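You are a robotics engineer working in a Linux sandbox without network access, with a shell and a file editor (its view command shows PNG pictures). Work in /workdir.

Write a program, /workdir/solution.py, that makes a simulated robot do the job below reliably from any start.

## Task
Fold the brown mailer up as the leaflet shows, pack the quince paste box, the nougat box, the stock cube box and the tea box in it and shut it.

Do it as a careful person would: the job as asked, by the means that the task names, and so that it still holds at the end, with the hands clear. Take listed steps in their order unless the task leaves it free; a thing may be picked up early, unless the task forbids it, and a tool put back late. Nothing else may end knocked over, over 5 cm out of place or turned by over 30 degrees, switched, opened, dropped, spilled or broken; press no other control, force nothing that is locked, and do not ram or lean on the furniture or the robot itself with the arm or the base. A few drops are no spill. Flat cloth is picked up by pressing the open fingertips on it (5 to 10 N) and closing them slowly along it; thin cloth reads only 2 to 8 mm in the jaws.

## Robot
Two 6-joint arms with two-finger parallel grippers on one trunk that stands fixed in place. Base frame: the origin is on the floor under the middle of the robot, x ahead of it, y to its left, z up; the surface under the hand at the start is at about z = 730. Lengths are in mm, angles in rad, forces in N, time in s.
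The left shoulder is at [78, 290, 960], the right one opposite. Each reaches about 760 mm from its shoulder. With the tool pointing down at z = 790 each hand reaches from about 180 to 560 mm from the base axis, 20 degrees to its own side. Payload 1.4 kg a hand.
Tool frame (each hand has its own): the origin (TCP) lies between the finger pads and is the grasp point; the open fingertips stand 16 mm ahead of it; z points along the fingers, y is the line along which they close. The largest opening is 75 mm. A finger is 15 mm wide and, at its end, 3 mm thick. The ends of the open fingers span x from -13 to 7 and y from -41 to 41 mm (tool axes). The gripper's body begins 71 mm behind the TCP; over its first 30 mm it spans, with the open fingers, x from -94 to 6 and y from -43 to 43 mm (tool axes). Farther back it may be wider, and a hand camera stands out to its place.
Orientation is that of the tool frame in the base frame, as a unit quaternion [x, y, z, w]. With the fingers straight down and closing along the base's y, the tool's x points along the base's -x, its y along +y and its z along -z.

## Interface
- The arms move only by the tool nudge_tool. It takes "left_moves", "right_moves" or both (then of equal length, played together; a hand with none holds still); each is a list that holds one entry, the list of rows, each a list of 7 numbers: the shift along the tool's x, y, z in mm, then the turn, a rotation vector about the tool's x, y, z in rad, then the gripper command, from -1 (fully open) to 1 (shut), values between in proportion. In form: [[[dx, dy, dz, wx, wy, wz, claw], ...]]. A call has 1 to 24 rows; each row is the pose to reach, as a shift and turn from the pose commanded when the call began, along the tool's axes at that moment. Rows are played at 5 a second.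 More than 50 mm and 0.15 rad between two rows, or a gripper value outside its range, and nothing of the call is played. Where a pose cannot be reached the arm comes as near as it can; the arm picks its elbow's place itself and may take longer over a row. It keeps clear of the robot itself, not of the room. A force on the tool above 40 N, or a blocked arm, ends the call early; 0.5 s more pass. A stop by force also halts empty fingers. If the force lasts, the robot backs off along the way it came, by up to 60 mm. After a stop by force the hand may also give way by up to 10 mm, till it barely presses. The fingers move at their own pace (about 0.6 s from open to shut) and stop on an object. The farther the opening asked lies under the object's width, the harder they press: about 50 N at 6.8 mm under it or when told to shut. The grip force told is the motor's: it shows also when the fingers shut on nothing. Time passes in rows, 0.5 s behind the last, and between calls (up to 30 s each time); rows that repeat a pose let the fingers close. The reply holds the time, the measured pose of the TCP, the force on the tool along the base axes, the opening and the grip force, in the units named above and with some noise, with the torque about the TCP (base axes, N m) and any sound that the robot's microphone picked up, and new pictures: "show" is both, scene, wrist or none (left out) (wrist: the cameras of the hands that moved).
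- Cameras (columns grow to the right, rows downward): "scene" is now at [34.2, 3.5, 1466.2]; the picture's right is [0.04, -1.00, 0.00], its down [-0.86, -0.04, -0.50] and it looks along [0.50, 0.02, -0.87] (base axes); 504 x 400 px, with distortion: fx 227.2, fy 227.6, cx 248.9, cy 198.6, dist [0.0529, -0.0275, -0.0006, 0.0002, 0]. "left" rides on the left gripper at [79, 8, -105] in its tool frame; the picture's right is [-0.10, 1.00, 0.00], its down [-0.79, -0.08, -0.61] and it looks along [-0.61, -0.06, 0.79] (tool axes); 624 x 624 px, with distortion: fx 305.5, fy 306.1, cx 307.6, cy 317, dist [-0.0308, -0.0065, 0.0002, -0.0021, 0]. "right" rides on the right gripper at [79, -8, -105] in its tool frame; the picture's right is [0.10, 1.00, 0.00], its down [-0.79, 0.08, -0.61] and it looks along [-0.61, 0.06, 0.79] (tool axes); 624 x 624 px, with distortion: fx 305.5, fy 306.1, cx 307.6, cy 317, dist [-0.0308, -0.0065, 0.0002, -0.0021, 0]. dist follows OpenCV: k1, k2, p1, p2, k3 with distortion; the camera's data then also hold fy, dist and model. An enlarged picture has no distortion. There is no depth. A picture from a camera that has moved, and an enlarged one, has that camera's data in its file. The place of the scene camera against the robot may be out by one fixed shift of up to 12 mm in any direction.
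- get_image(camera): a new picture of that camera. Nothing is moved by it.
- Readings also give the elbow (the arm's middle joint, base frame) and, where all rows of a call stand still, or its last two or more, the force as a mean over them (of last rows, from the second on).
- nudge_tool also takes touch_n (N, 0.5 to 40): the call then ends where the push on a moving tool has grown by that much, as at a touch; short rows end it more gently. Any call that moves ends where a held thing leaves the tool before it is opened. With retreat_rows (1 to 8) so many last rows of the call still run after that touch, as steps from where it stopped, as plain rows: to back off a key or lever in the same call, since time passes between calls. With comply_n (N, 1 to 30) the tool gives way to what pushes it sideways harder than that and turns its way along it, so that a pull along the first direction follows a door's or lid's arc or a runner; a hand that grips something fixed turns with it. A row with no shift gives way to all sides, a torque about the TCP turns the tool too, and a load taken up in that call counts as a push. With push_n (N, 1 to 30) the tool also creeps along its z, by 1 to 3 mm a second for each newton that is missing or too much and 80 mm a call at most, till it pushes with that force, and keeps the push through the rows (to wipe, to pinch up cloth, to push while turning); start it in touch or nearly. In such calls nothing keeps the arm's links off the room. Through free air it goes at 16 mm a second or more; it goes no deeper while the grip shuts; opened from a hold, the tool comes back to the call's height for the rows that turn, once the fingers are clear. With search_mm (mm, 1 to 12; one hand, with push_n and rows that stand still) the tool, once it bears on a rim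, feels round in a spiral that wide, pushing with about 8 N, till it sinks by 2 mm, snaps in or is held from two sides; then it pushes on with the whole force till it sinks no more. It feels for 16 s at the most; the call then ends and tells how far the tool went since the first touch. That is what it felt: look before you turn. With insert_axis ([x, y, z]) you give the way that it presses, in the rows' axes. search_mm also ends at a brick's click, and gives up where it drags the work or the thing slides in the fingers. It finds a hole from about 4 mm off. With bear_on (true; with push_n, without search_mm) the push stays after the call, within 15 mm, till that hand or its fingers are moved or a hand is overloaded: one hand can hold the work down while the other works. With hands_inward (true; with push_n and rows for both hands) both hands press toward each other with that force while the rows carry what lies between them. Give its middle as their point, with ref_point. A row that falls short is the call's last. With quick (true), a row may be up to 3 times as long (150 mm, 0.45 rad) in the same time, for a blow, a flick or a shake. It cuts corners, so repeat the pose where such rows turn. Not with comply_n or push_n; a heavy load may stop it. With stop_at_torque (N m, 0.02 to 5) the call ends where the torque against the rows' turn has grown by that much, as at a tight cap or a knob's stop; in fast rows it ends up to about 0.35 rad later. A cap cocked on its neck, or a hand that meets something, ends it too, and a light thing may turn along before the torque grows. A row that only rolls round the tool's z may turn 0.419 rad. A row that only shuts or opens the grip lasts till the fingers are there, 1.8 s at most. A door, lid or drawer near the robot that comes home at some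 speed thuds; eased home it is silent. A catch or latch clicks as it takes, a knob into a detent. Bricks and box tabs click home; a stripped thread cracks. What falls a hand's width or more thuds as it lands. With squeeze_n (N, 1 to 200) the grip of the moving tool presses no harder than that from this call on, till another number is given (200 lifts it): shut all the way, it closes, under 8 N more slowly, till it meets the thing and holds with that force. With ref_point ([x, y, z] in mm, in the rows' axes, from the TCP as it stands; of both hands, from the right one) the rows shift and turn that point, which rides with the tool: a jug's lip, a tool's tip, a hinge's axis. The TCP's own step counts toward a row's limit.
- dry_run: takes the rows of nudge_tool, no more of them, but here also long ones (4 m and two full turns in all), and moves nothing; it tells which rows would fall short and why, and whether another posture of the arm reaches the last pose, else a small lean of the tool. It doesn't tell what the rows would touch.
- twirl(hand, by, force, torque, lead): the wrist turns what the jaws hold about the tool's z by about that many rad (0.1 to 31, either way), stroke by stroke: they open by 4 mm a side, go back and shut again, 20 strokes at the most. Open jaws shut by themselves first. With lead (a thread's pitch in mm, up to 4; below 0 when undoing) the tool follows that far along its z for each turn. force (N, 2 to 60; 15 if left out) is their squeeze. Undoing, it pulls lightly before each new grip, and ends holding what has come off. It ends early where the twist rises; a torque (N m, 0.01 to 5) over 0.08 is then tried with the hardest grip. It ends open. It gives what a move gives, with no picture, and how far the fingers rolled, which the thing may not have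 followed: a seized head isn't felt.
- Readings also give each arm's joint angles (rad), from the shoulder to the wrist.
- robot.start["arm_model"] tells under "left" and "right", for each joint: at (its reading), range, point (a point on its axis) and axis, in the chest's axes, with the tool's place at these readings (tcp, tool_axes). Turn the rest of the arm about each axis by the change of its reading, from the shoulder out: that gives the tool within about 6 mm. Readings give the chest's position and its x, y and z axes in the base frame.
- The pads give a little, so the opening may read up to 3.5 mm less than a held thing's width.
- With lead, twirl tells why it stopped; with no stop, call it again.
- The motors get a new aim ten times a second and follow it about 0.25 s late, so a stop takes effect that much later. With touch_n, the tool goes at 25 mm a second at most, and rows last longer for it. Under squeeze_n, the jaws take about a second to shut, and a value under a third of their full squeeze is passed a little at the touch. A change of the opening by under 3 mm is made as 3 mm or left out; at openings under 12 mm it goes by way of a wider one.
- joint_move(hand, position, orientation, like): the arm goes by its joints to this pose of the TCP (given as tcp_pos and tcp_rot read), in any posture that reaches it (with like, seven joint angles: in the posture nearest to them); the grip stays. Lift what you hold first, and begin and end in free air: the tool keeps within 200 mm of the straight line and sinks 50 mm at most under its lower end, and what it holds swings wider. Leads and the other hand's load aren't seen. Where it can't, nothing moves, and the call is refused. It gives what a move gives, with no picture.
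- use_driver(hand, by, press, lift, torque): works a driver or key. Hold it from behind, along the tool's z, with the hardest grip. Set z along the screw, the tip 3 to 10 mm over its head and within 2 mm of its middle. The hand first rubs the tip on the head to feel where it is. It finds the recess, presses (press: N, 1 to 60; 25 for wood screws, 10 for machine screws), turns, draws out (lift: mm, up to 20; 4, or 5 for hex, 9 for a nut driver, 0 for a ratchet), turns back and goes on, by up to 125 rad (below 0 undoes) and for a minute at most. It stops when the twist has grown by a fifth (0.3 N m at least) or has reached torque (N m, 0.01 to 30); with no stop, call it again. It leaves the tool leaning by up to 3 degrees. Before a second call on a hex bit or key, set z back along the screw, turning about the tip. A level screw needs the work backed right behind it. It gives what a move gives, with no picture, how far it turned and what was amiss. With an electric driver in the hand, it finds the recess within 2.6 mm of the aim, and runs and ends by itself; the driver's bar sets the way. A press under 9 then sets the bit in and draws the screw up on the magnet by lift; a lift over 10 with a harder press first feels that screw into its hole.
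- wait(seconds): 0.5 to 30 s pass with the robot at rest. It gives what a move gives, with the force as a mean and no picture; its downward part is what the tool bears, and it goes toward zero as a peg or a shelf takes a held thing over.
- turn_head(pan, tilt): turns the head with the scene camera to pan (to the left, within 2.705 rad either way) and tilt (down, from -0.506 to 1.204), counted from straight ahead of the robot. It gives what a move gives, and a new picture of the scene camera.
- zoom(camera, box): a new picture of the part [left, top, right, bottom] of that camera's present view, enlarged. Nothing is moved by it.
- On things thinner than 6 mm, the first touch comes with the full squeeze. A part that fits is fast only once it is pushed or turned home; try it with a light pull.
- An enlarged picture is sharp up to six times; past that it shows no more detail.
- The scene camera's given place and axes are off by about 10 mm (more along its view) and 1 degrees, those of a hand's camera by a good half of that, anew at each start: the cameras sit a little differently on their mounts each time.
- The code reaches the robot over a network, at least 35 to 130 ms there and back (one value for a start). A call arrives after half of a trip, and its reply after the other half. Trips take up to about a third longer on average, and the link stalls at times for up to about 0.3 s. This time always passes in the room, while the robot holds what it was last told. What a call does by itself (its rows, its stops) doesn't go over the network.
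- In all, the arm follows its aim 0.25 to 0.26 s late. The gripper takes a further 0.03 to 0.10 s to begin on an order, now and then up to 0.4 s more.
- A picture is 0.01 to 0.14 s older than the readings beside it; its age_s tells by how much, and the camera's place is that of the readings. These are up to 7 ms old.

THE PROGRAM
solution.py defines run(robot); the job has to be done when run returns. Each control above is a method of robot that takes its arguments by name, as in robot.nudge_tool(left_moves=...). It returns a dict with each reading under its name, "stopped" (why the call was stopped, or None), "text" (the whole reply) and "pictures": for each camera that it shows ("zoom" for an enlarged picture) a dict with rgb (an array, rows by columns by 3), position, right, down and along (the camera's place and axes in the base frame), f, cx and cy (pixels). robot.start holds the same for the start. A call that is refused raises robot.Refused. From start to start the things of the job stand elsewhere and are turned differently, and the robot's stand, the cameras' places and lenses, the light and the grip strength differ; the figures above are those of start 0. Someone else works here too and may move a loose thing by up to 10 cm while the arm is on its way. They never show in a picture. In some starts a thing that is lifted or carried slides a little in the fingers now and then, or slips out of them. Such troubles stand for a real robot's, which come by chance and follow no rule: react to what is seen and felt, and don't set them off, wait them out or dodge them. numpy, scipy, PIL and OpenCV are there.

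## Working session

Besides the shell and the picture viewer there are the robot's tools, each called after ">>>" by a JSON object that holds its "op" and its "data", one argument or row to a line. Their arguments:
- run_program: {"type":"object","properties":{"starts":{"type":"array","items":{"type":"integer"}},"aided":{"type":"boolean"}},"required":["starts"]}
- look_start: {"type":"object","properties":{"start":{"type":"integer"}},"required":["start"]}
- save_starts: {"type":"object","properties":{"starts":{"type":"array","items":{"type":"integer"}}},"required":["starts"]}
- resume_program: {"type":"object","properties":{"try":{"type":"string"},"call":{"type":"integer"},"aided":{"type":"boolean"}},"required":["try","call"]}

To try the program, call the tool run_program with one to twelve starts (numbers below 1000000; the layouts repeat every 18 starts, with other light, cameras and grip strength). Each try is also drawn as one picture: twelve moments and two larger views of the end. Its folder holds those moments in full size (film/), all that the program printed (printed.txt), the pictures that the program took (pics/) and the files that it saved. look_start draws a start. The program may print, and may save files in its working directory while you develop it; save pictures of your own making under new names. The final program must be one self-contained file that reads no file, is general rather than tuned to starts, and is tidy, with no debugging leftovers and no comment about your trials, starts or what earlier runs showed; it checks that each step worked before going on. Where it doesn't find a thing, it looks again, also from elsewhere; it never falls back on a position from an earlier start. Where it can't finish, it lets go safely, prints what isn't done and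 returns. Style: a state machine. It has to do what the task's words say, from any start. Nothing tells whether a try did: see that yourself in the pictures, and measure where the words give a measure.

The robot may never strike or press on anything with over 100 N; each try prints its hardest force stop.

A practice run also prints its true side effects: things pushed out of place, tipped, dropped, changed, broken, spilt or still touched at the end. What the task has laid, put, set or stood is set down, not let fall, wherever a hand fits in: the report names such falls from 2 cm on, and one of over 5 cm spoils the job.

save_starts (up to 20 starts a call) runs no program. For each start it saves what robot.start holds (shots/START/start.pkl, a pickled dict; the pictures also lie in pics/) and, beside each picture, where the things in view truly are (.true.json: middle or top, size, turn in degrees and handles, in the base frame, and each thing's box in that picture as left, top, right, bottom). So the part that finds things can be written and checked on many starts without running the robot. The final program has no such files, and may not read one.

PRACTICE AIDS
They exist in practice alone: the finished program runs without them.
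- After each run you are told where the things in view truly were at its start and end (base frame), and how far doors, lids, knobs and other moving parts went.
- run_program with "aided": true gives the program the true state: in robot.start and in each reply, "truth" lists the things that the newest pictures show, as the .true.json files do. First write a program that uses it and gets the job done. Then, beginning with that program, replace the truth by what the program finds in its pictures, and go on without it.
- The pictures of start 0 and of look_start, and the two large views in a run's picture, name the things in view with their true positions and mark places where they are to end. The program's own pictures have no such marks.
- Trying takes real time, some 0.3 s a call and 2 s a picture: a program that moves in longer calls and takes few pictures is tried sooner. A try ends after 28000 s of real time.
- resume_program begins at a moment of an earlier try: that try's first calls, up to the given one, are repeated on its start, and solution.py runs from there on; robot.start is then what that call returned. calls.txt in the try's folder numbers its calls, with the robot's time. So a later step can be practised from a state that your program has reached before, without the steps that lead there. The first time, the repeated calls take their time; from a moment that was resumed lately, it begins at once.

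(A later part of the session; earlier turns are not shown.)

```bash
cd /workdir/dev; cat a_math.py c_rig.py
```

```text
import itertools
import math
import re
from collections import Counter, namedtuple

import cv2
import numpy as np
from scipy.ndimage import map_coordinates
from scipy.optimize import least_squares
from scipy.spatial.transform import Rotation

TABLE = 730.0
UP = np.array([0.0, 0.0, 1.0])
DOWN = np.diag([-1.0, 1.0, -1.0])
SIDE = {"left": 1, "right": -1}
OTHER = {"left": "right", "right": "left"}


# ---------------------------------------------------------------- geometry

def unit(v):
    v = np.asarray(v, float)
    return v / np.linalg.norm(v)


def rot(v):
    """Rotation matrix of a rotation vector."""
    return cv2.Rodrigues(np.array(v, float))[0]


def log(R):
    """Rotation vector of a rotation matrix."""
    w = np.array([R[2, 1] - R[1, 2], R[0, 2] - R[2, 0], R[1, 0] - R[0, 1]]) / 2
    s, c = math.sqrt(w @ w), (R[0, 0] + R[1, 1] + R[2, 2] - 1) / 2
    if c < -0.9:
        return Rotation.from_matrix(R).as_rotvec()
    return w if s < 1e-9 else w * (math.atan2(s, c) / s)


def pose(R=None, p=(0, 0, 0)):
    T = np.eye(4)
    if R is not None:
        T[:3, :3] = R
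    T[:3, 3] = p
    return T


def inv(T):
    return pose(T[:3, :3].T, -T[:3, :3].T @ T[:3, 3])


def carry(T, P):
    return np.asarray(P, float) @ T[:3, :3].T + T[:3, 3]


def twist(x):
    return pose(rot(x[3:]), x[:3])


def hinge(point, axis, angle):
    R = rot(axis * angle)
    return pose(R, point - R @ point)


def shifted(T, d):
    return pose(T[:3, :3], T[:3, 3] + d)


def blend(A, B, t):
    return pose(rot(log(B[:3, :3] @ A[:3, :3].T) * t) @ A[:3, :3], A[:3, 3] * (1 - t) + B[:3, 3] * t)


def gap(A, B):
    """Distance and angle between two poses."""
    return np.linalg.norm(A[:3, 3] - B[:3, 3]), np.linalg.norm(log(A[:3, :3].T @ B[:3, :3]))


def axes(z, x=None, y=None):
    """Orientation with this z axis and, as nearly as possible, this x or y axis."""
    z = unit(z)
    if x is None:
        x = np.cross(y, z)
    x = unit(x - z * np.dot(x, z))
    return np.c_[x, np.cross(z, x), z]


def flat_pose(x, y, yaw, z):
    return pose(rot([0, 0, yaw]), (x, y, z))


def yaw_of(T):
    return math.atan2(T[1, 0], T[0, 0])


def wrap(a):
    return (a + math.pi) % (2 * math.pi) - math.pi


def cosd(a):
    return math.cos(math.radians(a))


def sind(a):
    return math.sin(math.radians(a))


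# ---------------------------------------------------------------- both arms

class Trouble(Exception):
    """A step did not go as planned."""


def body_room(balls):
    """Clearance of the balls from the plate that carries the arms."""
    outside = np.c_[balls[:, 0] - 160, np.abs(balls[:, 2] - 842) - 12].clip(0)
    return (np.linalg.norm(outside, axis=1) - balls[:, 3]).min()


def room_between(a, b):
    return (np.linalg.norm(a[:, None, :3] - b[None, :, :3], axis=2) - a[:, None, 3] - b[None, :, 3]).min()


def wrench(force):
    """A force, with or without a moment, as six numbers."""
    return np.r_[force, np.zeros(6 - len(force))]


def row_of(start, aim, opening):
    step = inv(start) @ aim
    return [*step[:3, 3].tolist(), *log(step[:3, :3]).tolist(), 1 - opening / 37.5]


class Frame:
    """Axes in which tool poses and forces are given; with side -1 they are mirrored from right to left."""

    def __init__(self, origin=np.eye(4), side=1):
        self.origin, self.side = origin @ np.diag([side, 1, 1, 1.0]), side

    def pose(self, T):
        return self.origin @ T @ np.diag([1, self.side, 1, 1.0])

    def load(self, force):
        R, force = self.origin[:3, :3], wrench(force)
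        return np.r_[R @ force[:3], self.side * R @ force[3:]]


class Track:
    """A motion of one hand under construction: rows of joint readings, finger opening and fingertip force."""

    def __init__(self, arm, frame=Frame()):
        self.arm, self.frame, self.rows = arm, frame, []
        self.q, self.opening, self.force = arm.q, arm.opening, arm.force

    def add(self, q, opening=None, force=None):
        self.q = q
        self.opening = self.opening if opening is None else opening
        self.force = self.force if force is None else force
        self.rows.append((self.q, self.opening, self.force))
        return self

    def hold(self, rows=1, opening=None):
        for _ in range(rows):
            self.add(self.q, opening)
        return self

    def press(self, force, rows=3):
        """Changes the force evenly, staying in place."""
        for f in np.linspace(self.force, self.frame.load(force), rows + 1)[1:]:
            self.add(self.q, force=f)
        return self

    def line(self, *poses, step=30.0, turn=0.11, opening=None, force=None):
        """Straight lines through the poses; the opening and the force change evenly along the first one."""
        for B in map(self.frame.pose, poses):
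            A, first = self.arm.tool(self.q), np.r_[self.opening, self.force]
            last = np.r_[self.opening if opening is None else opening, self.force if force is None else self.frame.load(force)]
            distance, angle = gap(A, B)
            n = max(1, math.ceil(max(distance / step, angle / turn) - 1e-3))
            for i in range(1, n + 1):
                q, miss = self.arm.solve(blend(A, B, i / n), self.q)
                if miss > 3:
                    raise Trouble(f"the {self.arm.hand} hand cannot reach {B[:3, 3].round()}")
                now = first + (last - first) * i / n
                self.add(q, now[0], now[1:])
        return self

    def swing(self, goal, opening=None):
        """A move joint by joint to a pose or to joint readings."""
        if np.shape(goal) == (4, 4):
            T = self.frame.pose(goal)
            goal, miss = self.arm.solve(T)
            if miss > 3:
                raise Trouble(f"the {self.arm.hand} hand cannot reach {T[:3, 3].round()}")
        first = self.q
        tools = [self.arm.nominal(first + (goal - first) * t) for t in np.linspace(0, 1, 9)]
        pace = max(max(d / 38, a / 0.115) for d, a in (gap(A, B) for A, B in zip(tools, tools[1:])))
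        n = max(1, math.ceil(8 * max(pace, np.abs(goal - first).max() / 8 / 0.2)))
        for i in range(1, n + 1):
            self.add(first + (goal - first) * i / n, opening)
        return self


class Rig:
    """Sends tracks to the robot, making up for joint friction, and takes pictures."""

    def __init__(self, robot):
        self.robot, self.reply, self.clicks = robot, robot.start, 0
        self.arms = {hand: Arm(hand, robot.start) for hand in SIDE}
        self.scene = {k: v for k, v in robot.start["pictures"]["scene"].items() if k != "rgb"}
        self.size = robot.start["pictures"]["scene"]["rgb"].shape[1::-1]
        self.eye, self.white = camera_pose(self.scene), {}      # the table's tint in each hand's camera

    def track(self, hand, frame=Frame()):
        return Track(self.arms[hand], frame)

    def play(self, *tracks, show=None, carrying=False):
        """Plays the tracks together; raises Trouble where a call is stopped or falls short.

        Card that gives way between the fingers stops a call like a dropped thing, a crease that snaps stops it like a
        blow, and a single row may be out of reach; a few times over, the rows then go on."""
        tracks = [t for t in tracks if t.rows]
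        sent = {hand: arm.aim for hand, arm in self.arms.items()}
        rows, patience = self.aims(tracks), 8
        while rows:
            part = self.in_steps(sent, rows)
            moves = {hand + "_moves": [[row_of(sent[hand], *row[hand]) for row, _ in part]] for hand in rows[0]}
            rows = rows[part[-1][1]:]
            self.reply = self.listen(self.robot.nudge_tool(**moves, show=show if show and not rows else "none"))
            sent.update({hand: aim for hand, (aim, _) in part[-1][0].items()})
            why = self.reply["stopped"] or "".join(re.findall("out of reach.*", self.reply["text"]))
            if not why:
                continue
            self.anchor(*SIDE)
            row, costs = re.search(r"row (\d+)", why), {"out of reach": 3} if carrying else {"out of reach": 2, "held thing": 1, "force": 4}
            patience -= next((cost for word, cost in costs.items() if word in why and row), 9)
            if patience < 0:
                self.take_over()
                raise Trouble("a move was cut short: " + why)
            sent = {hand: read_pose(self.reply, hand) for hand in SIDE}
            played = [row for row, _ in part]
            nearest = np.argmin([max(gap(sent[hand], aim)[0] for hand, (aim, _) in row.items()) for row in played[:int(row.group(1))]])
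            first = nearest if "force" in why else min(int(row.group(1)), len(played) - 1)
            still = {hand: (arm.aim, arm.opening) for hand, arm in self.arms.items()}
            rows = [{**still, **row} for row in played[first:] + rows]
        return self.reply

    @staticmethod
    def in_steps(sent, rows):
        """The first rows cut into steps that a row may take, each with the number of rows done by it."""
        part, before = [], sent
        for done, row in enumerate(rows):
            n = math.ceil(max(max(d / 48, a / 0.143, 1) for d, a in (gap(before[hand], row[hand][0]) for hand in row)))
            part += [({hand: (blend(before[hand], aim, j / n), w) for hand, (aim, w) in row.items()}, done + (j == n))
                     for j in range(1, n + 1)]
            before = {hand: aim for hand, (aim, _) in row.items()}
        return part[:24]

    @staticmethod
    def aims(tracks):
        """Row by row, the pose and opening to command for each hand."""
        rows = []
        for i in range(max((len(t.rows) for t in tracks), default=0)):
            for track in tracks:
                arm = track.arm
                arm.q, arm.opening, arm.force = track.rows[min(i, len(track.rows) - 1)]
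                q = arm.q + arm.strain(arm.q, arm.force) + arm.trim
                arm.lead = np.clip(arm.lead + (q - arm.sent) / (0.5 * FRICTION), -1, 1)
                arm.sent, arm.aim = q, arm.nominal(q + FRICTION * arm.lead)
            rows.append({t.arm.hand: (t.arm.aim, t.arm.opening) for t in tracks})
        return rows

    def listen(self, reply):
        self.clicks += sum(line.count("click") for line in reply["text"].split("\n") if line.startswith("heard"))
        return reply

    def rest(self, seconds):
        self.reply = self.listen(self.robot.wait(seconds=seconds))

    def anchor(self, *hands):
        """Commands the poses last read: rows count from the pose commanded, which is not told at the start or after a stop."""
        for hand in hands:
            try:
                self.listen(self.robot.joint_move(hand=hand, position=self.reply[hand + "_tcp_pos"],
                                                  orientation=self.reply[hand + "_tcp_rot"], like=self.reply[hand + "_joint angles"]))
            except self.robot.Refused:
                pass

    def take_over(self):
        """Goes on from where the arms read to be."""
        for arm in self.arms.values():
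            arm.q, arm.aim = arm.read_joints(self.reply), read_pose(self.reply, arm.hand)
            arm.sent, arm.lead, arm.force, arm.trim = arm.q, np.zeros(6), np.zeros(6), np.zeros(6)

    def correct(self, hand, gain=0.7):
        """From the next row on, aims the joints past their goals by a share of what they last fell short."""
        arm = self.arms[hand]
        arm.trim = np.clip(arm.trim + gain * (arm.q - arm.read_joints(self.reply)), -TRIM, TRIM)

    def where(self, hand):
        """The true pose of the tool by the last readings."""
        arm = self.arms[hand]
        return arm.tool(arm.read_joints(self.reply))

    def width(self, hand):
        return self.reply[hand + "_gripper_width"]

    def squeezes(self, hand):
        return self.reply[hand + "_finger_force"] > 10

    def lag(self, hand):
        """How far the tool is from where it is wanted."""
        return self.where(hand)[:3, 3] - self.arms[hand].tool()[:3, 3]

    def look(self, points, margin=20.0):
        """An enlarged scene picture that holds these points."""
        corners = np.concatenate([np.reshape(points, (-1, 3)) + d for d in np.r_[np.eye(3), -np.eye(3)] * margin])
        xy = project(self.scene, self.eye, corners)
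        size = np.array(self.size, float)
        half = size / 2 * np.clip((np.ptp(xy, axis=0) / size).max(), 1 / 6, 1)
        middle = np.clip((xy.min(0) + xy.max(0)) / 2, half, size - half)
        box = np.r_[middle - half, middle + half].round().astype(int).tolist()
        balls = np.concatenate([arm.balls(arm.q, arm.opening) for arm in self.arms.values()])
        return View(self.robot.zoom(camera="scene", box=box)["pictures"]["zoom"], self.eye, balls)

    def hand_view(self, hand):
        """The picture of that hand's camera in the last reply."""
        arm = self.arms[hand]
        view = View(self.reply["pictures"][hand], self.where(hand) @ arm.lens, white=self.white.get(hand))
        view.joints = arm.read_joints(self.reply)
        return view
```

```bash
cd /workdir/dev; cat z_dev.py res.sh ex.sh sm.py lg3.sh sheet.py dv.py s2.py
```

```text
# ================================================================ development harness
import pickle, time, os, traceback
from PIL import Image
np.set_printoptions(precision=1, suppress=True, linewidth=190)
SHORT = {'front wall':'front','back wall':'back','lid':'lid','tuck flap':'tuck'}
for _h in SIDE:
    SHORT.update({_h+' outer wall':_h+' outer',_h+' wall top':_h+' top',_h+' inner wall':_h+' inner',_h+' lid wing':_h+' wing',_h+' front ear':_h+' front ear',_h+' back ear':_h+' back ear'})
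def abbr(n): return n.replace('left ','L').replace('right ','R').replace('front ear','fe').replace('back ear','be')
LOG = open('log.txt', 'w')
def note(*a): print(*a, file=LOG, flush=True)
class Counted:
    def __init__(s, robot, n=0):
        s.r = robot; s.n = n; s.start = robot.start; s.Refused = robot.Refused; s.last = robot.start; s.time = 0; s.pics = []
    def __getattr__(s, name):
        f = getattr(s.r, name)
        def g(**k):
            s.n += 1
            r = f(**k); s.time = r.get('time', s.time)
            if r.get('truth') and r.get('pictures'): s.last = r
            ex = [l for l in r['text'].split('\n') if not l.startswith(('left_','right_','time','chest','head','left joints','right joints','stops so far')) and l.strip() and name!='dry_run']
            if ex and name not in ('zoom','get_image'): note('   <%d>'%s.n, ' | '.join(ex)[:300])
            return r
        return g
def truth(reply):
    th = {t['name']: t for t in reply.get('truth', [])}
    return th, {SHORT[n[13:]]: t['now'] for n, t in th.items() if 'now' in t and n[13:] in SHORT}
def say(rig, tag=''):
    th, ang = truth(rig.robot.last); m = th.get('brown mailer', {})
    note(f'[{rig.robot.n}] {tag}', m.get('centre'), m.get('yaw'), m.get('tilt'), ' '.join(f'{abbr(n)}={a:.{DIG[0]}f}' for n, a in sorted(ang.items()) if abs(a) > 1.2))
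def sketch(view, im, base=None, ang={}, col=(0,255,255)):
    for n, T in panel_poses(base, ang).items():
        P = np.array(PANELS[n][3], float); P = np.c_[P, np.zeros(len(P))]
        cv2.polylines(im, [np.round(view.project(carry(T, P)) * 8).astype('i4')], True, col, 1, cv2.LINE_AA, 3)
def keep(rig, im, tag):
    im = (255 * (im / 255.) ** .75).astype('u1'); im = cv2.resize(im, (int(400*im.shape[1]/im.shape[0]),400), interpolation=cv2.INTER_AREA)
    cv2.putText(im, f'{rig.robot.n} {tag}', (4, 16), 0, .55, (255, 255, 0), 2); Image.fromarray(im).save(f'k{rig.robot.n:04d}_{tag.split()[0]}.jpg', quality=90)
def checkpoint(job, state):
    r = job.rig.robot; job.rig.robot = None; rep = job.rig.reply
    job.rig.reply = {k: v for k, v in rep.items() if k != 'pictures'}
    st = dict(job=dict(job.__dict__, rig=None, table=job.table and job.table.__dict__, hold=job.hold and tuple(job.hold)), rig=dict(job.rig.__dict__, arms=None), arms={h: dict(a.__dict__) for h, a in job.rig.arms.items()}, n=r.n, state=state)
    pickle.dump(st, open(f'ck{r.n:04d}_{state}.pkl', 'wb')); job.rig.robot = r; job.rig.reply = rep
def restore(robot, path):
    st = pickle.load(open(path, 'rb'))
    def mk(c, d): o = c.__new__(c); o.__dict__.update(d); return o
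    job = Job.__new__(Job); job.rig = mk(Rig, st['rig']); job.rig.arms = {h: mk(Arm, d) for h, d in st['arms'].items()}
    rig = job.rig; job.__dict__.update(st['job']); job.rig = rig
    job.table = job.table and mk(Table, job.table); job.hold = job.hold and Hold(*job.hold)
    for k, v in dict(failures=Counter(), missed=Counter(), failed=None, taken_at=None).items(): job.__dict__.setdefault(k, v)
    job.rig.robot = Counted(robot, st['n']); return job, st['state']
STATE = ['']; DIG = [0]
def wrap_method(cls, name, after):
    f = getattr(cls, name)
    def g(self, *a, **k):
        r = f(self, *a, **k); after(self, r, *a, **k); return r
    setattr(cls, name, g)
def after_look(rig, v, *a):
    rig.robot.view = v; pickle.dump(dict(lens=v.lens, png=cv2.imencode('.png', v.rgb)[1], camera=v.camera, balls=v.balls), open(f'v{rig.robot.n:04d}.pkl', 'wb'))
wrap_method(Rig, 'hand_view', after_look)
wrap_method(Rig, 'look', after_look)
def after_locate(job, d, *loose):
    v = job.rig.robot.view; im = v.rgb.copy(); sketch(v, im, job.base, job.angles); keep(job.rig, im, STATE[0] + ' locate')
    say(job.rig, f'  locate {job.base[:2, 3]} turn {turn_of(job.base):.1f} d={d:.1f} share={SHARE[0]:.2f} ' + ' '.join(f'{k}={job.angles[k]:.0f}' for k in loose) + ' | true')
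wrap_method(Bench, 'locate', after_locate)
_agreement = agreement
def agreement(view, base, angles):
    r = _agreement(view, base, angles); note(f'      agree {r:.3f}', base[:2, 3], ' '.join(f'{abbr(n)}={a:.0f}' for n, a in angles.items() if 'ear' not in n and 'wing' not in n)); return r
SHARE = [0]; _fit_mailer = fit_mailer
def fit_mailer(*a, **k):
    r = _fit_mailer(*a, **k); SHARE[0] = r[2]; return r
_fit_box = fit_box
def fit_box(view, name, near):
    r = _fit_box(view, name, near); t = truth(RIG[0].robot.last)[0].get(name, {})
    note(f'[{RIG[0].robot.n}]   fit_box', name, None if r is None else (r[:3, 3], round(math.degrees(yaw_of(r)), 1)), '| true', t.get('centre'), t.get('yaw'), t.get('tilt'))
    if 'dist' in view.lens or r is None:
        im = view.rgb.copy()
        if r is not None:
            L, W, H = BOXES[name]; cv2.polylines(im, [view.project(carry(r, [(a*L/2, b*W/2, H/2) for a, b in ((1,1),(1,-1),(-1,-1),(-1,1))])).round().astype('i4')], True, (0,255,255), 1)
        keep(RIG[0], im, STATE[0] + ' box')
    return r
_calibrate = calibrate
def calibrate(arm, views):
    r = _calibrate(arm, views); note('   calibrate', arm.hand, len(views), r); return r
def after_play(rig, reply, *tracks, **k):
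    moving = {t.arm.hand: len(t.rows) for t in tracks if t.rows}
    B = JOB[0].base[:3, :3] if JOB[0].base is not None else np.eye(3)
    note(f'[{rig.robot.n}]  ', [f for f in traceback.extract_stack() if f.name not in ('g', 'after_play', 'fine')][-1].name, ' '.join(f"{h[0]}:{moving.get(h, 0)} w={rig.width(h):.1f} lag={(rig.lag(h) @ B).round().astype(int)} F={(np.array(reply[h + '_contact_force']) @ B).round().astype(int)}" for h in SIDE if h in moving or rig.arms[h].force.any()))
    if STATE[0] in WATCH:
        job = JOB[0]; v = rig.look(corners(job.base, job.angles), 40); keep(rig, v.rgb, STATE[0] + ' watch'); say(rig, '  watch')
wrap_method(Rig, 'play', after_play)
_play = Rig.play
def fine(rig, *tracks, **k):
    n = FINE.get(STATE[0]); tracks = [t for t in tracks if t.rows]
    if not n: return _play(rig, *tracks, **k)
    for i in range(0, max(len(t.rows) for t in tracks), n):
        parts = [Track(t.arm) for t in tracks]
        for p, t in zip(parts, tracks): p.rows = t.rows[i:i + n] or t.rows[-1:]
        r = _play(rig, *parts, **k)
    return r
Rig.play = fine; FINE = {}
RIG = [None]; JOB = [None]; RESUME = None; STOP = None; WATCH = ()
def enter(job, state):
    STATE[0] = state; checkpoint(job, state); note(f'== {state} call {job.rig.robot.n} t={job.rig.robot.time:.0f} cpu={time.process_time():.0f}')
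    if state == STOP: raise KeyboardInterrupt
for _s in STATES:
    def _mk(_s=_s, f=getattr(Job, _s)):
        def g(self):
            enter(self, _s)
            try: return f(self)
            except Exception as e:
                where = ','.join(f'{fr.name}:{fr.lineno}' for fr in traceback.extract_tb(e.__traceback__)[1:] if fr.name != 'g')
                note('!!', _s, repr(e), where); print('!!', self.rig.robot.n, _s, str(e)[:110], where[-60:])
                if self.base is not None:
                    v = self.rig.look(corners(self.base, self.angles), 80); keep(self.rig, v.rgb, _s + ' FAIL'); say(self.rig, 'FAIL')
                raise
        return g
    setattr(Job, _s, _mk())
def run(robot):
    if RESUME: job, state = restore(robot, RESUME)
    else: job, state = Job(Counted(robot)), 'survey'
    RIG[0], JOB[0] = job.rig, job
    try: work(job, state)
    except KeyboardInterrupt: pass
    v = job.rig.look(corners(job.base, job.angles), 60); keep(job.rig, v.rgb, 'end'); say(job.rig, 'END'); note('time', job.rig.robot.time)
# res.sh RUN CALL 'python settings'
f=$(ls /workdir/runs/$1*/ck$(printf %04d $2)_*.pkl | tail -1)
echo "RESUME='$f'; $3" > /tmp/set.py; sh /workdir/dev/build.sh z_dev.py /tmp/set.py; echo $f
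# ex.sh RUN CALL 'python settings' : resume with /tmp/x.py
f=$(ls /workdir/runs/$1/ck$(printf %04d $2)_*.pkl | tail -1)
echo "RESUME='$f'; $3" > /tmp/set.py; sh /workdir/dev/build.sh z_dev.py /tmp/set.py /tmp/x.py; echo $f
"""one line per run: states reached, troubles, final angles"""
import sys,glob,re
for r in sys.argv[1:]:
    for d in sorted(glob.glob(f'/workdir/runs/{r}*')):
        L=open(d+'/log.txt').read().split('\n')
        st=[l.split()[1]+':'+l.split()[3] for l in L if l.startswith('== ')]
        cnt={}
        for s in st: cnt.setdefault(s.split(':')[0],[]).append(s.split(':')[1])
        print(d.split('/')[-1],' '.join(k+':'+','.join(v) for k,v in cnt.items() if k not in('survey','lay_out')))
        for l in L:
            if l.startswith('!!') or 'FAIL' in l or ' END' in l or 'thud' in l or ('stopped' in l and 'held thing' not in l) or 'out of reach' in l: print('    ',l[:210])
sh /workdir/dev/lg2.sh $1 ${2:-200} | sed -E "s/ [lr]:0 w=2[^]]*\][^]]*\]//; s/ [LR](be|fe)=(89|90)(\.[0-9])?//g; s/ front=[0-9.]+//"
"""sheet.py RUN [from [to]] : contact sheet of the kept pictures."""
import sys, glob, cv2, numpy as np
from PIL import Image
d = glob.glob(f'/workdir/runs/{sys.argv[1]}*')[0]; lo = int(sys.argv[2]) if len(sys.argv) > 2 else 0; hi = int(sys.argv[3]) if len(sys.argv) > 3 else 9999
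F = [f for f in sorted(glob.glob(d + '/k*.jpg')) if lo <= int(f.split('/')[-1][1:5]) <= hi][-12:]
cols = 4 if len(F) > 6 else 3 if len(F) > 2 else len(F); w = 380 if cols == 4 else 480
S = [cv2.resize(np.array(Image.open(f)), (w, int(w * .8)), interpolation=cv2.INTER_AREA) for f in F]; S += [S[0] * 0] * (-len(S) % cols)
Image.fromarray(np.vstack([np.hstack(S[i:i + cols]) for i in range(0, len(S), cols)])).save('/tmp/m.png'); print(len(F))
"""offline helpers"""
from lib import *
import pickle, glob, json, os
from PIL import Image
np.set_printoptions(precision=2, suppress=True, linewidth=190)
def rundir(r): return glob.glob(f'/workdir/runs/{r}*')[0]
def load(r, n):
    """job as at the last checkpoint at or before call n"""
    f = [f for f in sorted(glob.glob(rundir(r) + '/ck*.pkl')) if int(f.split('/')[-1][2:6]) <= n][-1]
    st = pickle.load(open(f, 'rb'))
    def mk(c, d): o = c.__new__(c); o.__dict__.update(d); return o
    job = mk(Job, st['job']); job.rig = mk(Rig, st['rig']); job.rig.arms = {h: mk(Arm, d) for h, d in st['arms'].items()}
    job.table = job.table and mk(Table, job.table); job.hold = job.hold and Hold(*job.hold); return job
def show(ims, cols=3, w=480):
    S = [cv2.resize(np.asarray(i) if np.ndim(i) == 3 else np.dstack([(255 * np.asarray(i, float).clip(0, 1)).astype('u1')] * 3), (w, int(w * .8)), interpolation=cv2.INTER_AREA) for i in ims]; cols = min(cols, len(S)); S += [S[0] * 0] * (-len(S) % cols)
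    Image.fromarray(np.vstack([np.hstack(S[i:i + cols]) for i in range(0, len(S), cols)])).save('/tmp/m.png')
def pic(r, name):
    f = rundir(r) + '/pics/' + name; j = json.load(open(f + '.json')); j['rgb'] = np.array(Image.open(f + '.png').convert('RGB')); return j
def view(r, n):
    d = pickle.load(open(rundir(r) + f'/v{n:04d}.pkl', 'rb')); return View(dict(d['lens'], rgb=cv2.imdecode(d['png'], 1)), d['camera'], d['balls'])
from dv import *
import lib, sys
def sim(run, state, patch=None):
    f = sorted(glob.glob(rundir(run) + f'/ck*_{state}.pkl'))[0]; n = int(f.split('/')[-1][2:6])
    job = load(run, n); rig = job.rig; out = []
    def play(*tracks, **k):
        tracks = [t for t in tracks if t.rows]; m = []
        for i in range(max(len(t.rows) for t in tracks)):
            for t in tracks: t.arm.q, t.arm.opening, t.arm.force = t.rows[min(i, len(t.rows) - 1)]
            B = [a.balls(a.q + a.strain(a.q, a.force) - a.offset, a.opening) for a in rig.arms.values()]
            D = np.linalg.norm(B[0][:, None, :3] - B[1][None, :, :3], axis=2) - B[0][:, None, 3] - B[1][None, :, 3]
            m.append((round(D.min()), np.unravel_index(D.argmin(), D.shape), round(min(body_room(b) for b in B))))
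        out.append(m)
    rig.play = play; job.check_pinch = lambda *a: None; job.locate = lambda *a: 0
    if patch: patch(job)
    try: getattr(job, state)()
    except Trouble as e: print(e)
    return out
if __name__ == '__main__':
    for s in (8, 9, 3, 6, 7, 12, 13):
        o = sim(f'103_start{s}', 'walls'); print(s, [x[0] for x in o[1][-4:]], [x[0] for x in o[2]], min(o[2])[1], min(x[0] for m in o for x in m), min(x[2] for m in o for x in m))
```

```bash
cd /workdir/dev; ls ../runs | tail -15; cat ../runs/110_start39/printed.txt | head -40; cat /tmp/set.py; cat e_blank.py
```

```text
103_start7
103_start8
103_start9
104_start3
105_start3
106_start3
107_start3
108_start39
108_start40
108_start42
108_start44
108_start46
108_start50
109_start39
110_start39
c11_132 {'tuck': 126.1, 'lid': 13.0} 408.0 [ 2. -5.  3.] w 27.8 [ 2. -2.  5.]
c31_132 {'tuck': 138.1, 'lid': 21.9} 407.0 [1. 6. 3.] w 31.4 [-0.  3.  5.]
c51_132 {'tuck': 141.1, 'lid': 41.1} 407.0 [2. 7. 4.] w 32.0 [-0.  0.  4.]
c71_132 {'tuck': 142.6, 'lid': 61.6} 407.0 [3. 8. 6.] w 32.3 [ 0. -1.  5.]
c72_116 {'tuck': 134.0, 'lid': 57.2} 407.0 [ 2. 13.  9.] w 41.0 [ 1. -1.  2.]
c73_108 {'tuck': 133.8, 'lid': 55.1} 407.0 [ 2. 17. 11.] w 42.6 [-0. -2. -0.]
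p75 {'tuck': 118.7, 'lid': 52.8} 407.0 [-0. 16. 11.] w 55.7 [1. 2. 5.]
p80 {'lid': 72.7, 'tuck': 101.9} 407.0 [ 0. 11.  2.] w 55.0 [ 1. -1.  5.]
p90 {'lid': 91.1, 'tuck': 90.8} 407.0 [ 1. 10. -3.] w 54.7 [-0.  1.  8.]
end {'lid': 91.1, 'tuck': 88.5} 407.0 [ 2. -0. -1.] w 54.7 [-0. -1. -1.]
RESUME='/workdir/runs/108_start39/ck0335_crease.pkl'; STOPS=('c11_132','c31_132','c51_132','c71_132','c72_116','c73_108','p75','p80','p90')

# ---------------------------------------------------------------- the mailer

HALF = 1.4                                          # half the thickness of the card


def mirror(points, u=1, v=1):
    return [(a * u, b * v) for a, b in points]


def make_panels():
    """name: (parent, point on the crease, crease axis, outline), with u to the right and v toward the lid.

    The crease between base and back wall stays on the table, and the angles of both are counted from the table."""
    ear = [(95, 59.5), (143.5, 59.5), (147.2, 63.2), (147.2, 95.2), (122.3, 109.3), (95, 110.8)]
    wing = [(87.5, 116.5), (95.5, 117.8), (103.3, 121.5), (109.8, 126.8), (119.5, 137.4), (127.5, 149),
            (135.2, 163.6), (135.2, 200.5), (87.5, 216.8)]
    tuck = [(82.5, 223.3), (82.5, 253), (81.2, 260.5), (75.2, 269), (68.4, 273), (60, 274.6)]
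    front = [(95, -56.5), (95, -112.9), (10.8, -112.9), (8.8, -106.8), (4, -102.5)]
    outer = [(98.2, 56.5), (104, 57.9), (155.4, 57.9)]
    top = [(155.4, 53.6), (162.2, 53.6)]
    inner = [(162.2, 53.6), (217, 50.6), (217, 40.3), (219.9, 38), (219.9, 20.5), (217, 18.3)]
    panels = {
        "base": (None, (0, 56.5), (-1, 0), [(-98.2, -56.5), (98.2, -56.5), (98.2, 56.5), (-98.2, 56.5)]),
        "front": ("base", (0, -56.5), (-1, 0), front + mirror(front, -1)[::-1]),
        "back": (None, (0, 56.5), (1, 0), [(-95, 56.5), (95, 56.5), (95, 113.8), (-95, 113.8)]),
        "lid": ("back", (0, 113.8), (1, 0), [(-87.5, 113.8), (87.5, 113.8), (87.5, 223.3), (-87.5, 223.3)]),
        "tuck": ("lid", (0, 223.3), (1, 0), tuck + mirror(tuck, -1)[::-1])}
    for hand, side in SIDE.items():
        s = -side
        panels[hand + " front ear"] = ("front", (95 * s, 0), (0, -s), mirror(ear, s, -1))
        panels[hand + " back ear"] = ("back", (95 * s, 0), (0, -s), mirror(ear, s))
        panels[hand + " wing"] = ("lid", (87.1 * s, 0), (0, -s), mirror(wing, s))
        parent = "base"
        for name, half in ((" outer", outer), (" top", top), (" inner", inner)):
            panels[hand + name] = (parent, (half[0][0] * s, 0), (0, -s), mirror(half, s) + mirror(half, s, -1)[::-1])
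            parent = hand + name
    return panels


PANELS = make_panels()


def panel_poses(base, angles):
    """For each panel, the transform from the flat blank to the room; angles in degrees."""
    poses, base = {}, shifted(base, -113 * sind(min(angles.get("base", 0), 0)) * UP)      # tipped forward, it rests on its front
    for name, (parent, point, axis, _) in PANELS.items():
        poses[name] = poses.get(parent, base)
        if angles.get(name):
            poses[name] = poses[name] @ hinge(np.r_[point, 0.0], np.r_[axis, 0.0], math.radians(angles[name]))
    return poses


def make_edges():
    """Points along the edges of both faces of all panels: the panel's number, the point and the edge's direction."""
    found = []
    for k, (_, _, _, outline) in enumerate(PANELS.values()):
        for a, b in zip(np.array(outline, float), np.roll(outline, -1, 0)):
            length = np.linalg.norm(b - a)
            t, count = (b - a) / length, int(length / 4) * (length >= 5)
            found += [(k, *a + t * (1.5 + (i + 0.5) / count * (length - 3)), w, *t, 0) for i in range(count) for w in (HALF, -HALF)]
    found = np.array(found)
    return found[:, 0].astype(int), found[:, 1:4], found[:, 4:]


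EDGE_PANEL, EDGE_POINT, EDGE_WAY = make_edges()
BLANK_MIDDLE = np.array([0.0, 60.0])


def edge_points(poses, chosen=slice(None), along=0.0):
    T = np.array(list(poses.values()))[EDGE_PANEL[chosen]]
    return np.einsum("nij,nj->ni", T[:, :3, :3], EDGE_POINT[chosen] + along * EDGE_WAY[chosen]) + T[:, :3, 3]


def draw_mailer(view, camera, poses):
    """Where the mailer would show in the picture: a mask of twice the picture's size."""
    mask = np.zeros((2 * view.height, 2 * view.width), "u1")
    for name, T in poses.items():
        outline = np.array(PANELS[name][3], float)
        faces = [view.project(carry(T, np.c_[outline, np.full(len(outline), w)]), camera) for w in (HALF, -HALF)]
        a, b = [((2 * face + 0.5).clip(-4000, 4000) * 8).round().astype("i4") for face in faces]
        for shape in [a, b, *np.stack([a, b, np.roll(b, 1, 0), np.roll(a, 1, 0)], 1)]:
            cv2.fillPoly(mask, [shape], 1, shift=3)
    return mask


def covered(mask, xy):
    x, y = np.moveaxis((2 * xy + 0.5).round().astype(int), -1, 0)
    return mask[y.clip(0, len(mask) - 1), x.clip(0, mask.shape[1] - 1)] > 0


def expected_rim(view, camera, poses):
    """The edge points that should stand out against the room: their numbers, pixels and outward directions."""
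    P = edge_points(poses)
    at = view.project(P, camera)
    t = view.project(edge_points(poses, along=1.0), camera) - at
    n = np.c_[t[:, 1], -t[:, 0]] / (np.linalg.norm(t, axis=1)[:, None] + 1e-9)
    mask = draw_mailer(view, camera, poses)
    n[covered(mask, at + 4 * n)] *= -1
    good = ~np.any([covered(mask, at + d * n) for d in (1.2, 3, 6, 9)], 0) & covered(mask, at - 3 * n)
    twin = np.arange(len(at)) ^ 1
    good &= ~(good[twin] & (((at[twin] - at) * n).sum(1) > 0))
    good &= view.inside(at) & ((P - camera[:3, 3]) @ camera[:3, 2] > 20) & view.in_sight(P)
    return np.flatnonzero(good), at[good], n[good]


def find_rim(view, camera, poses, reach):
    """Where the mailer's rim shows within reach pixels of its expected place, and how many points were looked for."""
    chosen, at, n = expected_rim(view, camera, poses)
    s = np.arange(-reach - 3, reach + 3.01, 0.5)
    profile = sample(view.warmth, at[:, None] + s[None, :, None] * n[:, None])
    fall, s = profile[:, :-4] - profile[:, 4:], s[2:-2]
    k = np.argmax((fall * (1 - 0.3 * (s / (reach + 2)) ** 2))[:, 4:-4], 1) + 4
    i, around = np.arange(len(at)), np.arange(-4, 5)
    weight = np.clip(fall[i[:, None], k[:, None] + around] - 0.4 * fall[i, k][:, None], 1e-6, None)
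    edge = at + (s[k] + (weight * around * 0.5).sum(1) / weight.sum(1))[:, None] * n
    card, beside = sample(view.grey, edge - 3 * n), sample(view.grey, edge + 3 * n)
    good = view.inside(edge) & (fall[i, k] > 0.1 * card + 3) & (beside > 0.55 * card)
    return (chosen[good], edge[good], n[good]), len(chosen)


def rim_misses(view, camera, poses, rim):
    chosen, edge, n = rim
    return ((view.project(edge_points(poses, chosen), camera) - edge) * n).sum(1)


def fit_rim(view, model, spread, reaches):
    """Fits model(x) -> (camera, panel poses) to the rim, x being expected within spread of zero.

    Gives x, the rim found and its share of the rim looked for."""
    x = np.zeros(len(spread))
    for reach in reaches:
        rim, wanted = find_rim(view, *model(x), reach)
        if len(rim[0]) < 25:
            return x, tuple(part[:0] for part in rim), 0.0
        x = least_squares(lambda x: np.r_[rim_misses(view, *model(x), rim), x / spread * reach / 8], x,
                          loss="cauchy", f_scale=reach / 6, x_scale=spread, max_nfev=12).x
    good = np.abs(rim_misses(view, *model(x), rim)) < 1.2
    return x, tuple(part[good] for part in rim), good.sum() / wanted


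def blank_mask(points_per_mm, centre, size, yaw=0.0):
    """The flat blank turned by yaw about a point of it that lies mid-picture; rows follow x."""
    mask = np.zeros((size, size), "u1")
    for _, _, _, outline in PANELS.values():
        xy = (np.array(outline) - centre) @ rot([0, 0, yaw])[:2, :2].T * points_per_mm + size // 2
        cv2.fillPoly(mask, [xy[:, ::-1].round().astype("i4")], 1)
    return mask


def spot_blank(view):
    """The rough pose of the flat blank, searched for over the whole table, and how well it matches."""
    x, y = np.arange(-200, 1100, 5.0), np.arange(-900, 900, 5.0)
    card = view.from_above(view.likeness("card"), x, y, TABLE + 2 * HALF)
    best = (-1e9,)
    for yaw in np.radians(np.arange(0, 360, 4)):
        mask = blank_mask(0.2, BLANK_MIDDLE, 111, yaw)
        pattern = (2.0 * mask - cv2.dilate(mask, np.ones((11, 11), "u1"))).astype("f4")
        _, score, _, (j, i) = cv2.minMaxLoc(cv2.matchTemplate(card, pattern, cv2.TM_CCORR))
        best = max(best, (score / mask.sum(), x[i + 55], y[j + 55], yaw))
    return flat_pose(*best[1:], TABLE + HALF) @ pose(None, (*-BLANK_MIDDLE, 0)), best[0]


def moved(base, x):
    return base @ flat_pose(*x, 0)


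def fit_mailer(view, base, angles, loose=(), reaches=(14, 8, 4, 3)):
    """The exact pose of the mailer near this one, with the angles of the loose panels, and the share of its rim seen."""
    def state(x):
        return moved(base, x[:3]), {**angles, **{name: angles.get(name, 0) + d for name, d in zip(loose, x[3:])}}

    x, _, share = fit_rim(view, lambda x: (view.camera, panel_poses(*state(x))), np.r_[30, 30, 0.2, [10] * len(loose)], reaches)
    return *state(x), share


def spot_mailer(view, base, angles):
    """The rough pose of the partly folded mailer within about 130 mm and 40 degrees of this one."""
    card = cv2.resize(view.likeness("card"), None, fx=0.25, fy=0.25, interpolation=cv2.INTER_AREA)
    for turns, reach in ((np.arange(-40, 41, 8), 130), (np.arange(-8, 9, 2), 30)):
        middle = edge_points(panel_poses(base, angles)).mean(0)
        scale = (view.project(middle + np.eye(3)[:2]) - view.project(middle)).T / 4      # pixels per mm along x and y
        border, best = int(reach * np.abs(scale).max()) + 1, (-np.inf,)
        padded = cv2.copyMakeBorder(card, *[border] * 4, cv2.BORDER_CONSTANT, value=0)
        for turn in turns:
            turned = hinge(middle, UP, math.radians(turn)) @ base
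            mask = draw_mailer(view, view.camera, panel_poses(turned, angles)).astype("f4")
            mask = cv2.resize(mask, card.shape[::-1], interpolation=cv2.INTER_AREA)
            pattern = 2 * mask - cv2.dilate(mask, np.ones((9, 9), "u1"))
            _, score, _, at = cv2.minMaxLoc(cv2.matchTemplate(padded, pattern, cv2.TM_CCORR))
            best = max(best, (score / (mask.sum() + 1), turn, at, turned), key=lambda found: found[0])
        base = shifted(best[3], np.r_[np.linalg.solve(scale, np.subtract(best[2], border)), 0])
    return base
```

```bash
cd /workdir/dev; cat b_arm.py | sed -n 1,151p
```

```text
# ---------------------------------------------------------------- one arm

JOINTS = [0, 1, 3, 4, 5, 6]
REST = np.array([0, 0, np.pi / 2, 0, np.pi / 2, 0])
BENT = 0.7                                          # with a straighter elbow the force reads false
WRIST = (-44, 0, -166)                              # in the tool's axes
LINK_MASS = np.array([0.15, 1.47, 0.98, 0.46, 0.35, 0.75])
LINK_CENTRE = np.array([[10, 0, 21], [20, 0, 173], [150, 0, 359], [325, 0, 411], [350, 0, 365], [430, 0, 361.0]])
FLEX = np.radians([0, 0.08, 0, 0.52, 0.9, 0])       # give of each joint under gravity, per N m
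STIFFNESS = np.array([80, 80, 80, 10, 10, 10.0])    # of the motors, in N m per rad
FRICTION = np.radians([0.18, 0.55, 0.42, 0.32, 0.42, 0.3])   # how far each joint trails its aim
TRIM = np.array([0.02, 0.02, 0.02, 0.06, 0.06, 0.04])        # the most that is added to it for a shortfall


def read_pose(reply, hand):
    return pose(Rotation.from_quat(reply[hand + "_tcp_rot"]).as_matrix(), reply[hand + "_tcp_pos"])


def camera_pose(picture):
    return pose(np.c_[unit(picture["right"]), unit(picture["down"]), unit(picture["along"])], picture["position"])


class Arm:
    """Kinematics of an arm as its motors read it, and as it truly is once calibrated."""

    def __init__(self, hand, start):
        self.hand, self.side = hand, SIDE[hand]
        model = start["arm_model"][hand]
        chest = pose(np.array(start["chest axes"]).T.round(), np.round(start["chest position"]))
        at = np.array(model["at"])[JOINTS]
        self.low, self.high = np.array(model["range"])[JOINTS].T
        self.points = carry(chest, np.array(model["point"])[JOINTS])
        self.axes = np.array([unit(a) for a in np.array(model["axis"])[JOINTS]])
        self.tip = chest @ pose(axes(model["tool_axes"][2], x=np.array(model["tool_axes"][0])), model["tcp"])
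        links = self.links(2 * REST - at)
        self.points = np.array([carry(L, p) for L, p in zip(links, self.points)])
        self.axes = np.array([(L[:3, :3] @ a).round() for L, a in zip(links, self.axes)])
        self.tip = links[-1] @ self.tip
        self.tip[:3, :3] = self.tip[:3, :3].round()
        self.root = pose(None, self.points[0])
        self.mount = inv(self.nominal(at)) @ camera_pose(start["pictures"][hand])
        self.set_errors(np.zeros(22))
        self.q = at                                 # the joints as wanted
        self.aim = read_pose(start, hand)           # the pose last commanded
        self.lead = np.zeros(6)                     # the way each joint last went, -1 to 1
        self.force = np.zeros(6)                    # the force and moment that the fingertips are to exert
        self.trim = np.zeros(6)                     # what is added to the joints' aims for a lasting shortfall
        self.sent = at                              # the joints last aimed at, friction aside
        self.opening = float(np.clip(start[hand + "_gripper_width"], 0, 75))
        self.cargo = np.zeros((0, 4))               # balls for a carried box, in the tool's axes

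    def set_errors(self, x):
        self.errors = np.array(x)
        self.base = self.root @ twist(x[0:6]) @ inv(self.root)
        self.offset = np.r_[0, x[6:10], 0]
        self.flange = twist(x[10:16])
        self.lens = self.mount @ twist(x[16:22])

    def links(self, q):
        T, out = np.eye(4), []
        for point, axis, angle in zip(self.points, self.axes, q - REST):
            T = T @ hinge(point, axis, angle)
            out.append(T)
        return out

    def nominal(self, q):
        return self.links(q)[-1] @ self.tip

    def sag(self, q):
        L = np.array(self.links(q))
        R, t = L[:, :3, :3], L[:, :3, 3]
        centre = np.einsum("nij,nj->ni", R, LINK_CENTRE + self.points[0]) + t
        point, axis = np.einsum("nij,nj->ni", R, self.points) + t, np.einsum("nij,nj->ni", R, self.axes)
        weight = LINK_MASS * 9.81e-3
        lever = np.cumsum((centre * weight[:, None])[::-1], 0)[::-1] - point * np.cumsum(weight[::-1])[::-1, None]
        return FLEX * (axis[:, 1] * lever[:, 0] - axis[:, 0] * lever[:, 1])

    def tool(self, q=None):
        q = self.q if q is None else q
        return self.base @ self.nominal(q + self.offset + self.sag(q)) @ self.flange

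    def jacobian(self, L, at):
        axis = np.einsum("nij,nj->ni", L[:, :3, :3], self.axes)
        point = np.einsum("nij,nj->ni", L[:, :3, :3], self.points) + L[:, :3, 3]
        return np.cross(axis, at - point).T, axis.T

    def strain(self, q, force):
        """How far the joints have to be aimed past q for the fingertips to exert this force (N) and moment (N mm)."""
        if not force.any():
            return np.zeros(6)
        L = np.array(self.links(q))
        return np.vstack(self.jacobian(L, carry(L[-1] @ self.tip, (0, 0, 16)))).T @ force / 1000 / STIFFNESS

    def descend(self, goal, q, steps=40):
        """Joints that bring the nominal chain to the goal, and the miss in mm."""
        scale = np.array([1, 1, 1, 200, 200, 200.0])
        for _ in range(steps):
            L = np.array(self.links(q))
            T = L[-1] @ self.tip
            miss = np.r_[goal[:3, 3] - T[:3, 3], log(goal[:3, :3] @ T[:3, :3].T)] * scale
            if np.abs(miss).max() < 0.02:
                break
            J = np.vstack(self.jacobian(L, T[:3, 3])) * scale[:, None]
            step = np.linalg.solve(J.T @ J + 20 * np.eye(6), J.T @ miss)
            q = np.clip(q + step * min(1, 0.4 / np.abs(step).max()), self.low + 0.03, self.high - 0.03)
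        return q, np.linalg.norm(miss)

    def solve(self, T, q=None):
        """Joint readings at which the tool truly has the pose T, and the miss in mm."""
        goal = inv(self.base) @ T @ inv(self.flange)
        if q is None:
            wrist = carry(goal, WRIST) - self.points[0]
            turn = -self.side * math.atan2(wrist[1], wrist[0])
            q = np.array([turn, 0.6, 1.5, 0.6, 1.57, 0])
            q[5] = min(np.linspace(-1.8, 1.8, 5), key=lambda r: gap(self.nominal(np.r_[q[:5], r]), goal)[1])
        else:
            q = q + self.offset
        bent, miss = self.descend(goal, q)
        q = bent - self.offset - self.sag(bent - self.offset)
        return q, miss + 200 * np.abs(q - np.clip(q, self.low + 0.02, self.high - 0.02)).sum()

    def balls(self, q, opening):
        """Balls (x, y, z, radius) that stand for the hand, its camera, the wrist and the forearm."""
        L = [self.base @ T for T in self.links(q + self.offset)]
        tool, w = L[5] @ self.tip @ self.flange, opening / 2
        finger = [(0, 1, 12, 5), (-6, 3, 0, 10), (-14, 6, -18, 14), (-10, 12, -45, 17), (-45, 12, -45, 17), (-78, 13, -56, 16)]
        hand = [(x, s * (y + w), z, r) for x, y, z, r in finger for s in (1, -1)]
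        hand += [(x, y, -76, 20) for x in (-10, -44, -78) for y in (-29, 0, 29)]
        hand += [(-44, 0, z, 33) for z in (-105, -135, -170)] + [(x, 0, -105, 8) for x in (5, 25, 45, 62)]
        hand = np.r_[hand, [(79, 8 * self.side, -105, 18)], self.cargo]
        elbow, wrist, knuckle = carry(L[2], self.points[2]), carry(L[2], self.points[3]), self.points[4]
        rest = [(*carry(L[3], knuckle + UP * h), 38) for h in (0, 28)] + [(*wrist, 48)]
        rest += [(*carry(L[3], knuckle + (-40, 0, -10)), 38)] + [(*(wrist + (elbow - wrist) * t), 48) for t in (0.25, 0.5, 0.75)]
        return np.r_[np.c_[carry(tool, hand[:, :3]), hand[:, 3]], rest]

    def drift(self):
        """How far the wrist lies from where it is read, in a working posture."""
        q = self.solve(pose(DOWN, (380, 100 * self.side, 800)))[0]
        return carry(self.tool(q), WRIST) - carry(self.nominal(q), WRIST)

    def read_joints(self, reply):
        """The joints in a reply, refined by the more finely given poses of the tool and its camera."""
        q = np.array(reply[self.hand + "_joint angles"])[JOINTS]
        T = self.nominal(q)
        T[:3, 3] = reply[self.hand + "_tcp_pos"]
        picture = reply.get("pictures", {}).get(self.hand)
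        if picture:
            T[:3, :3] = camera_pose(picture)[:3, :3] @ self.mount[:3, :3].T
        return self.descend(T, q, 3)[0]
```

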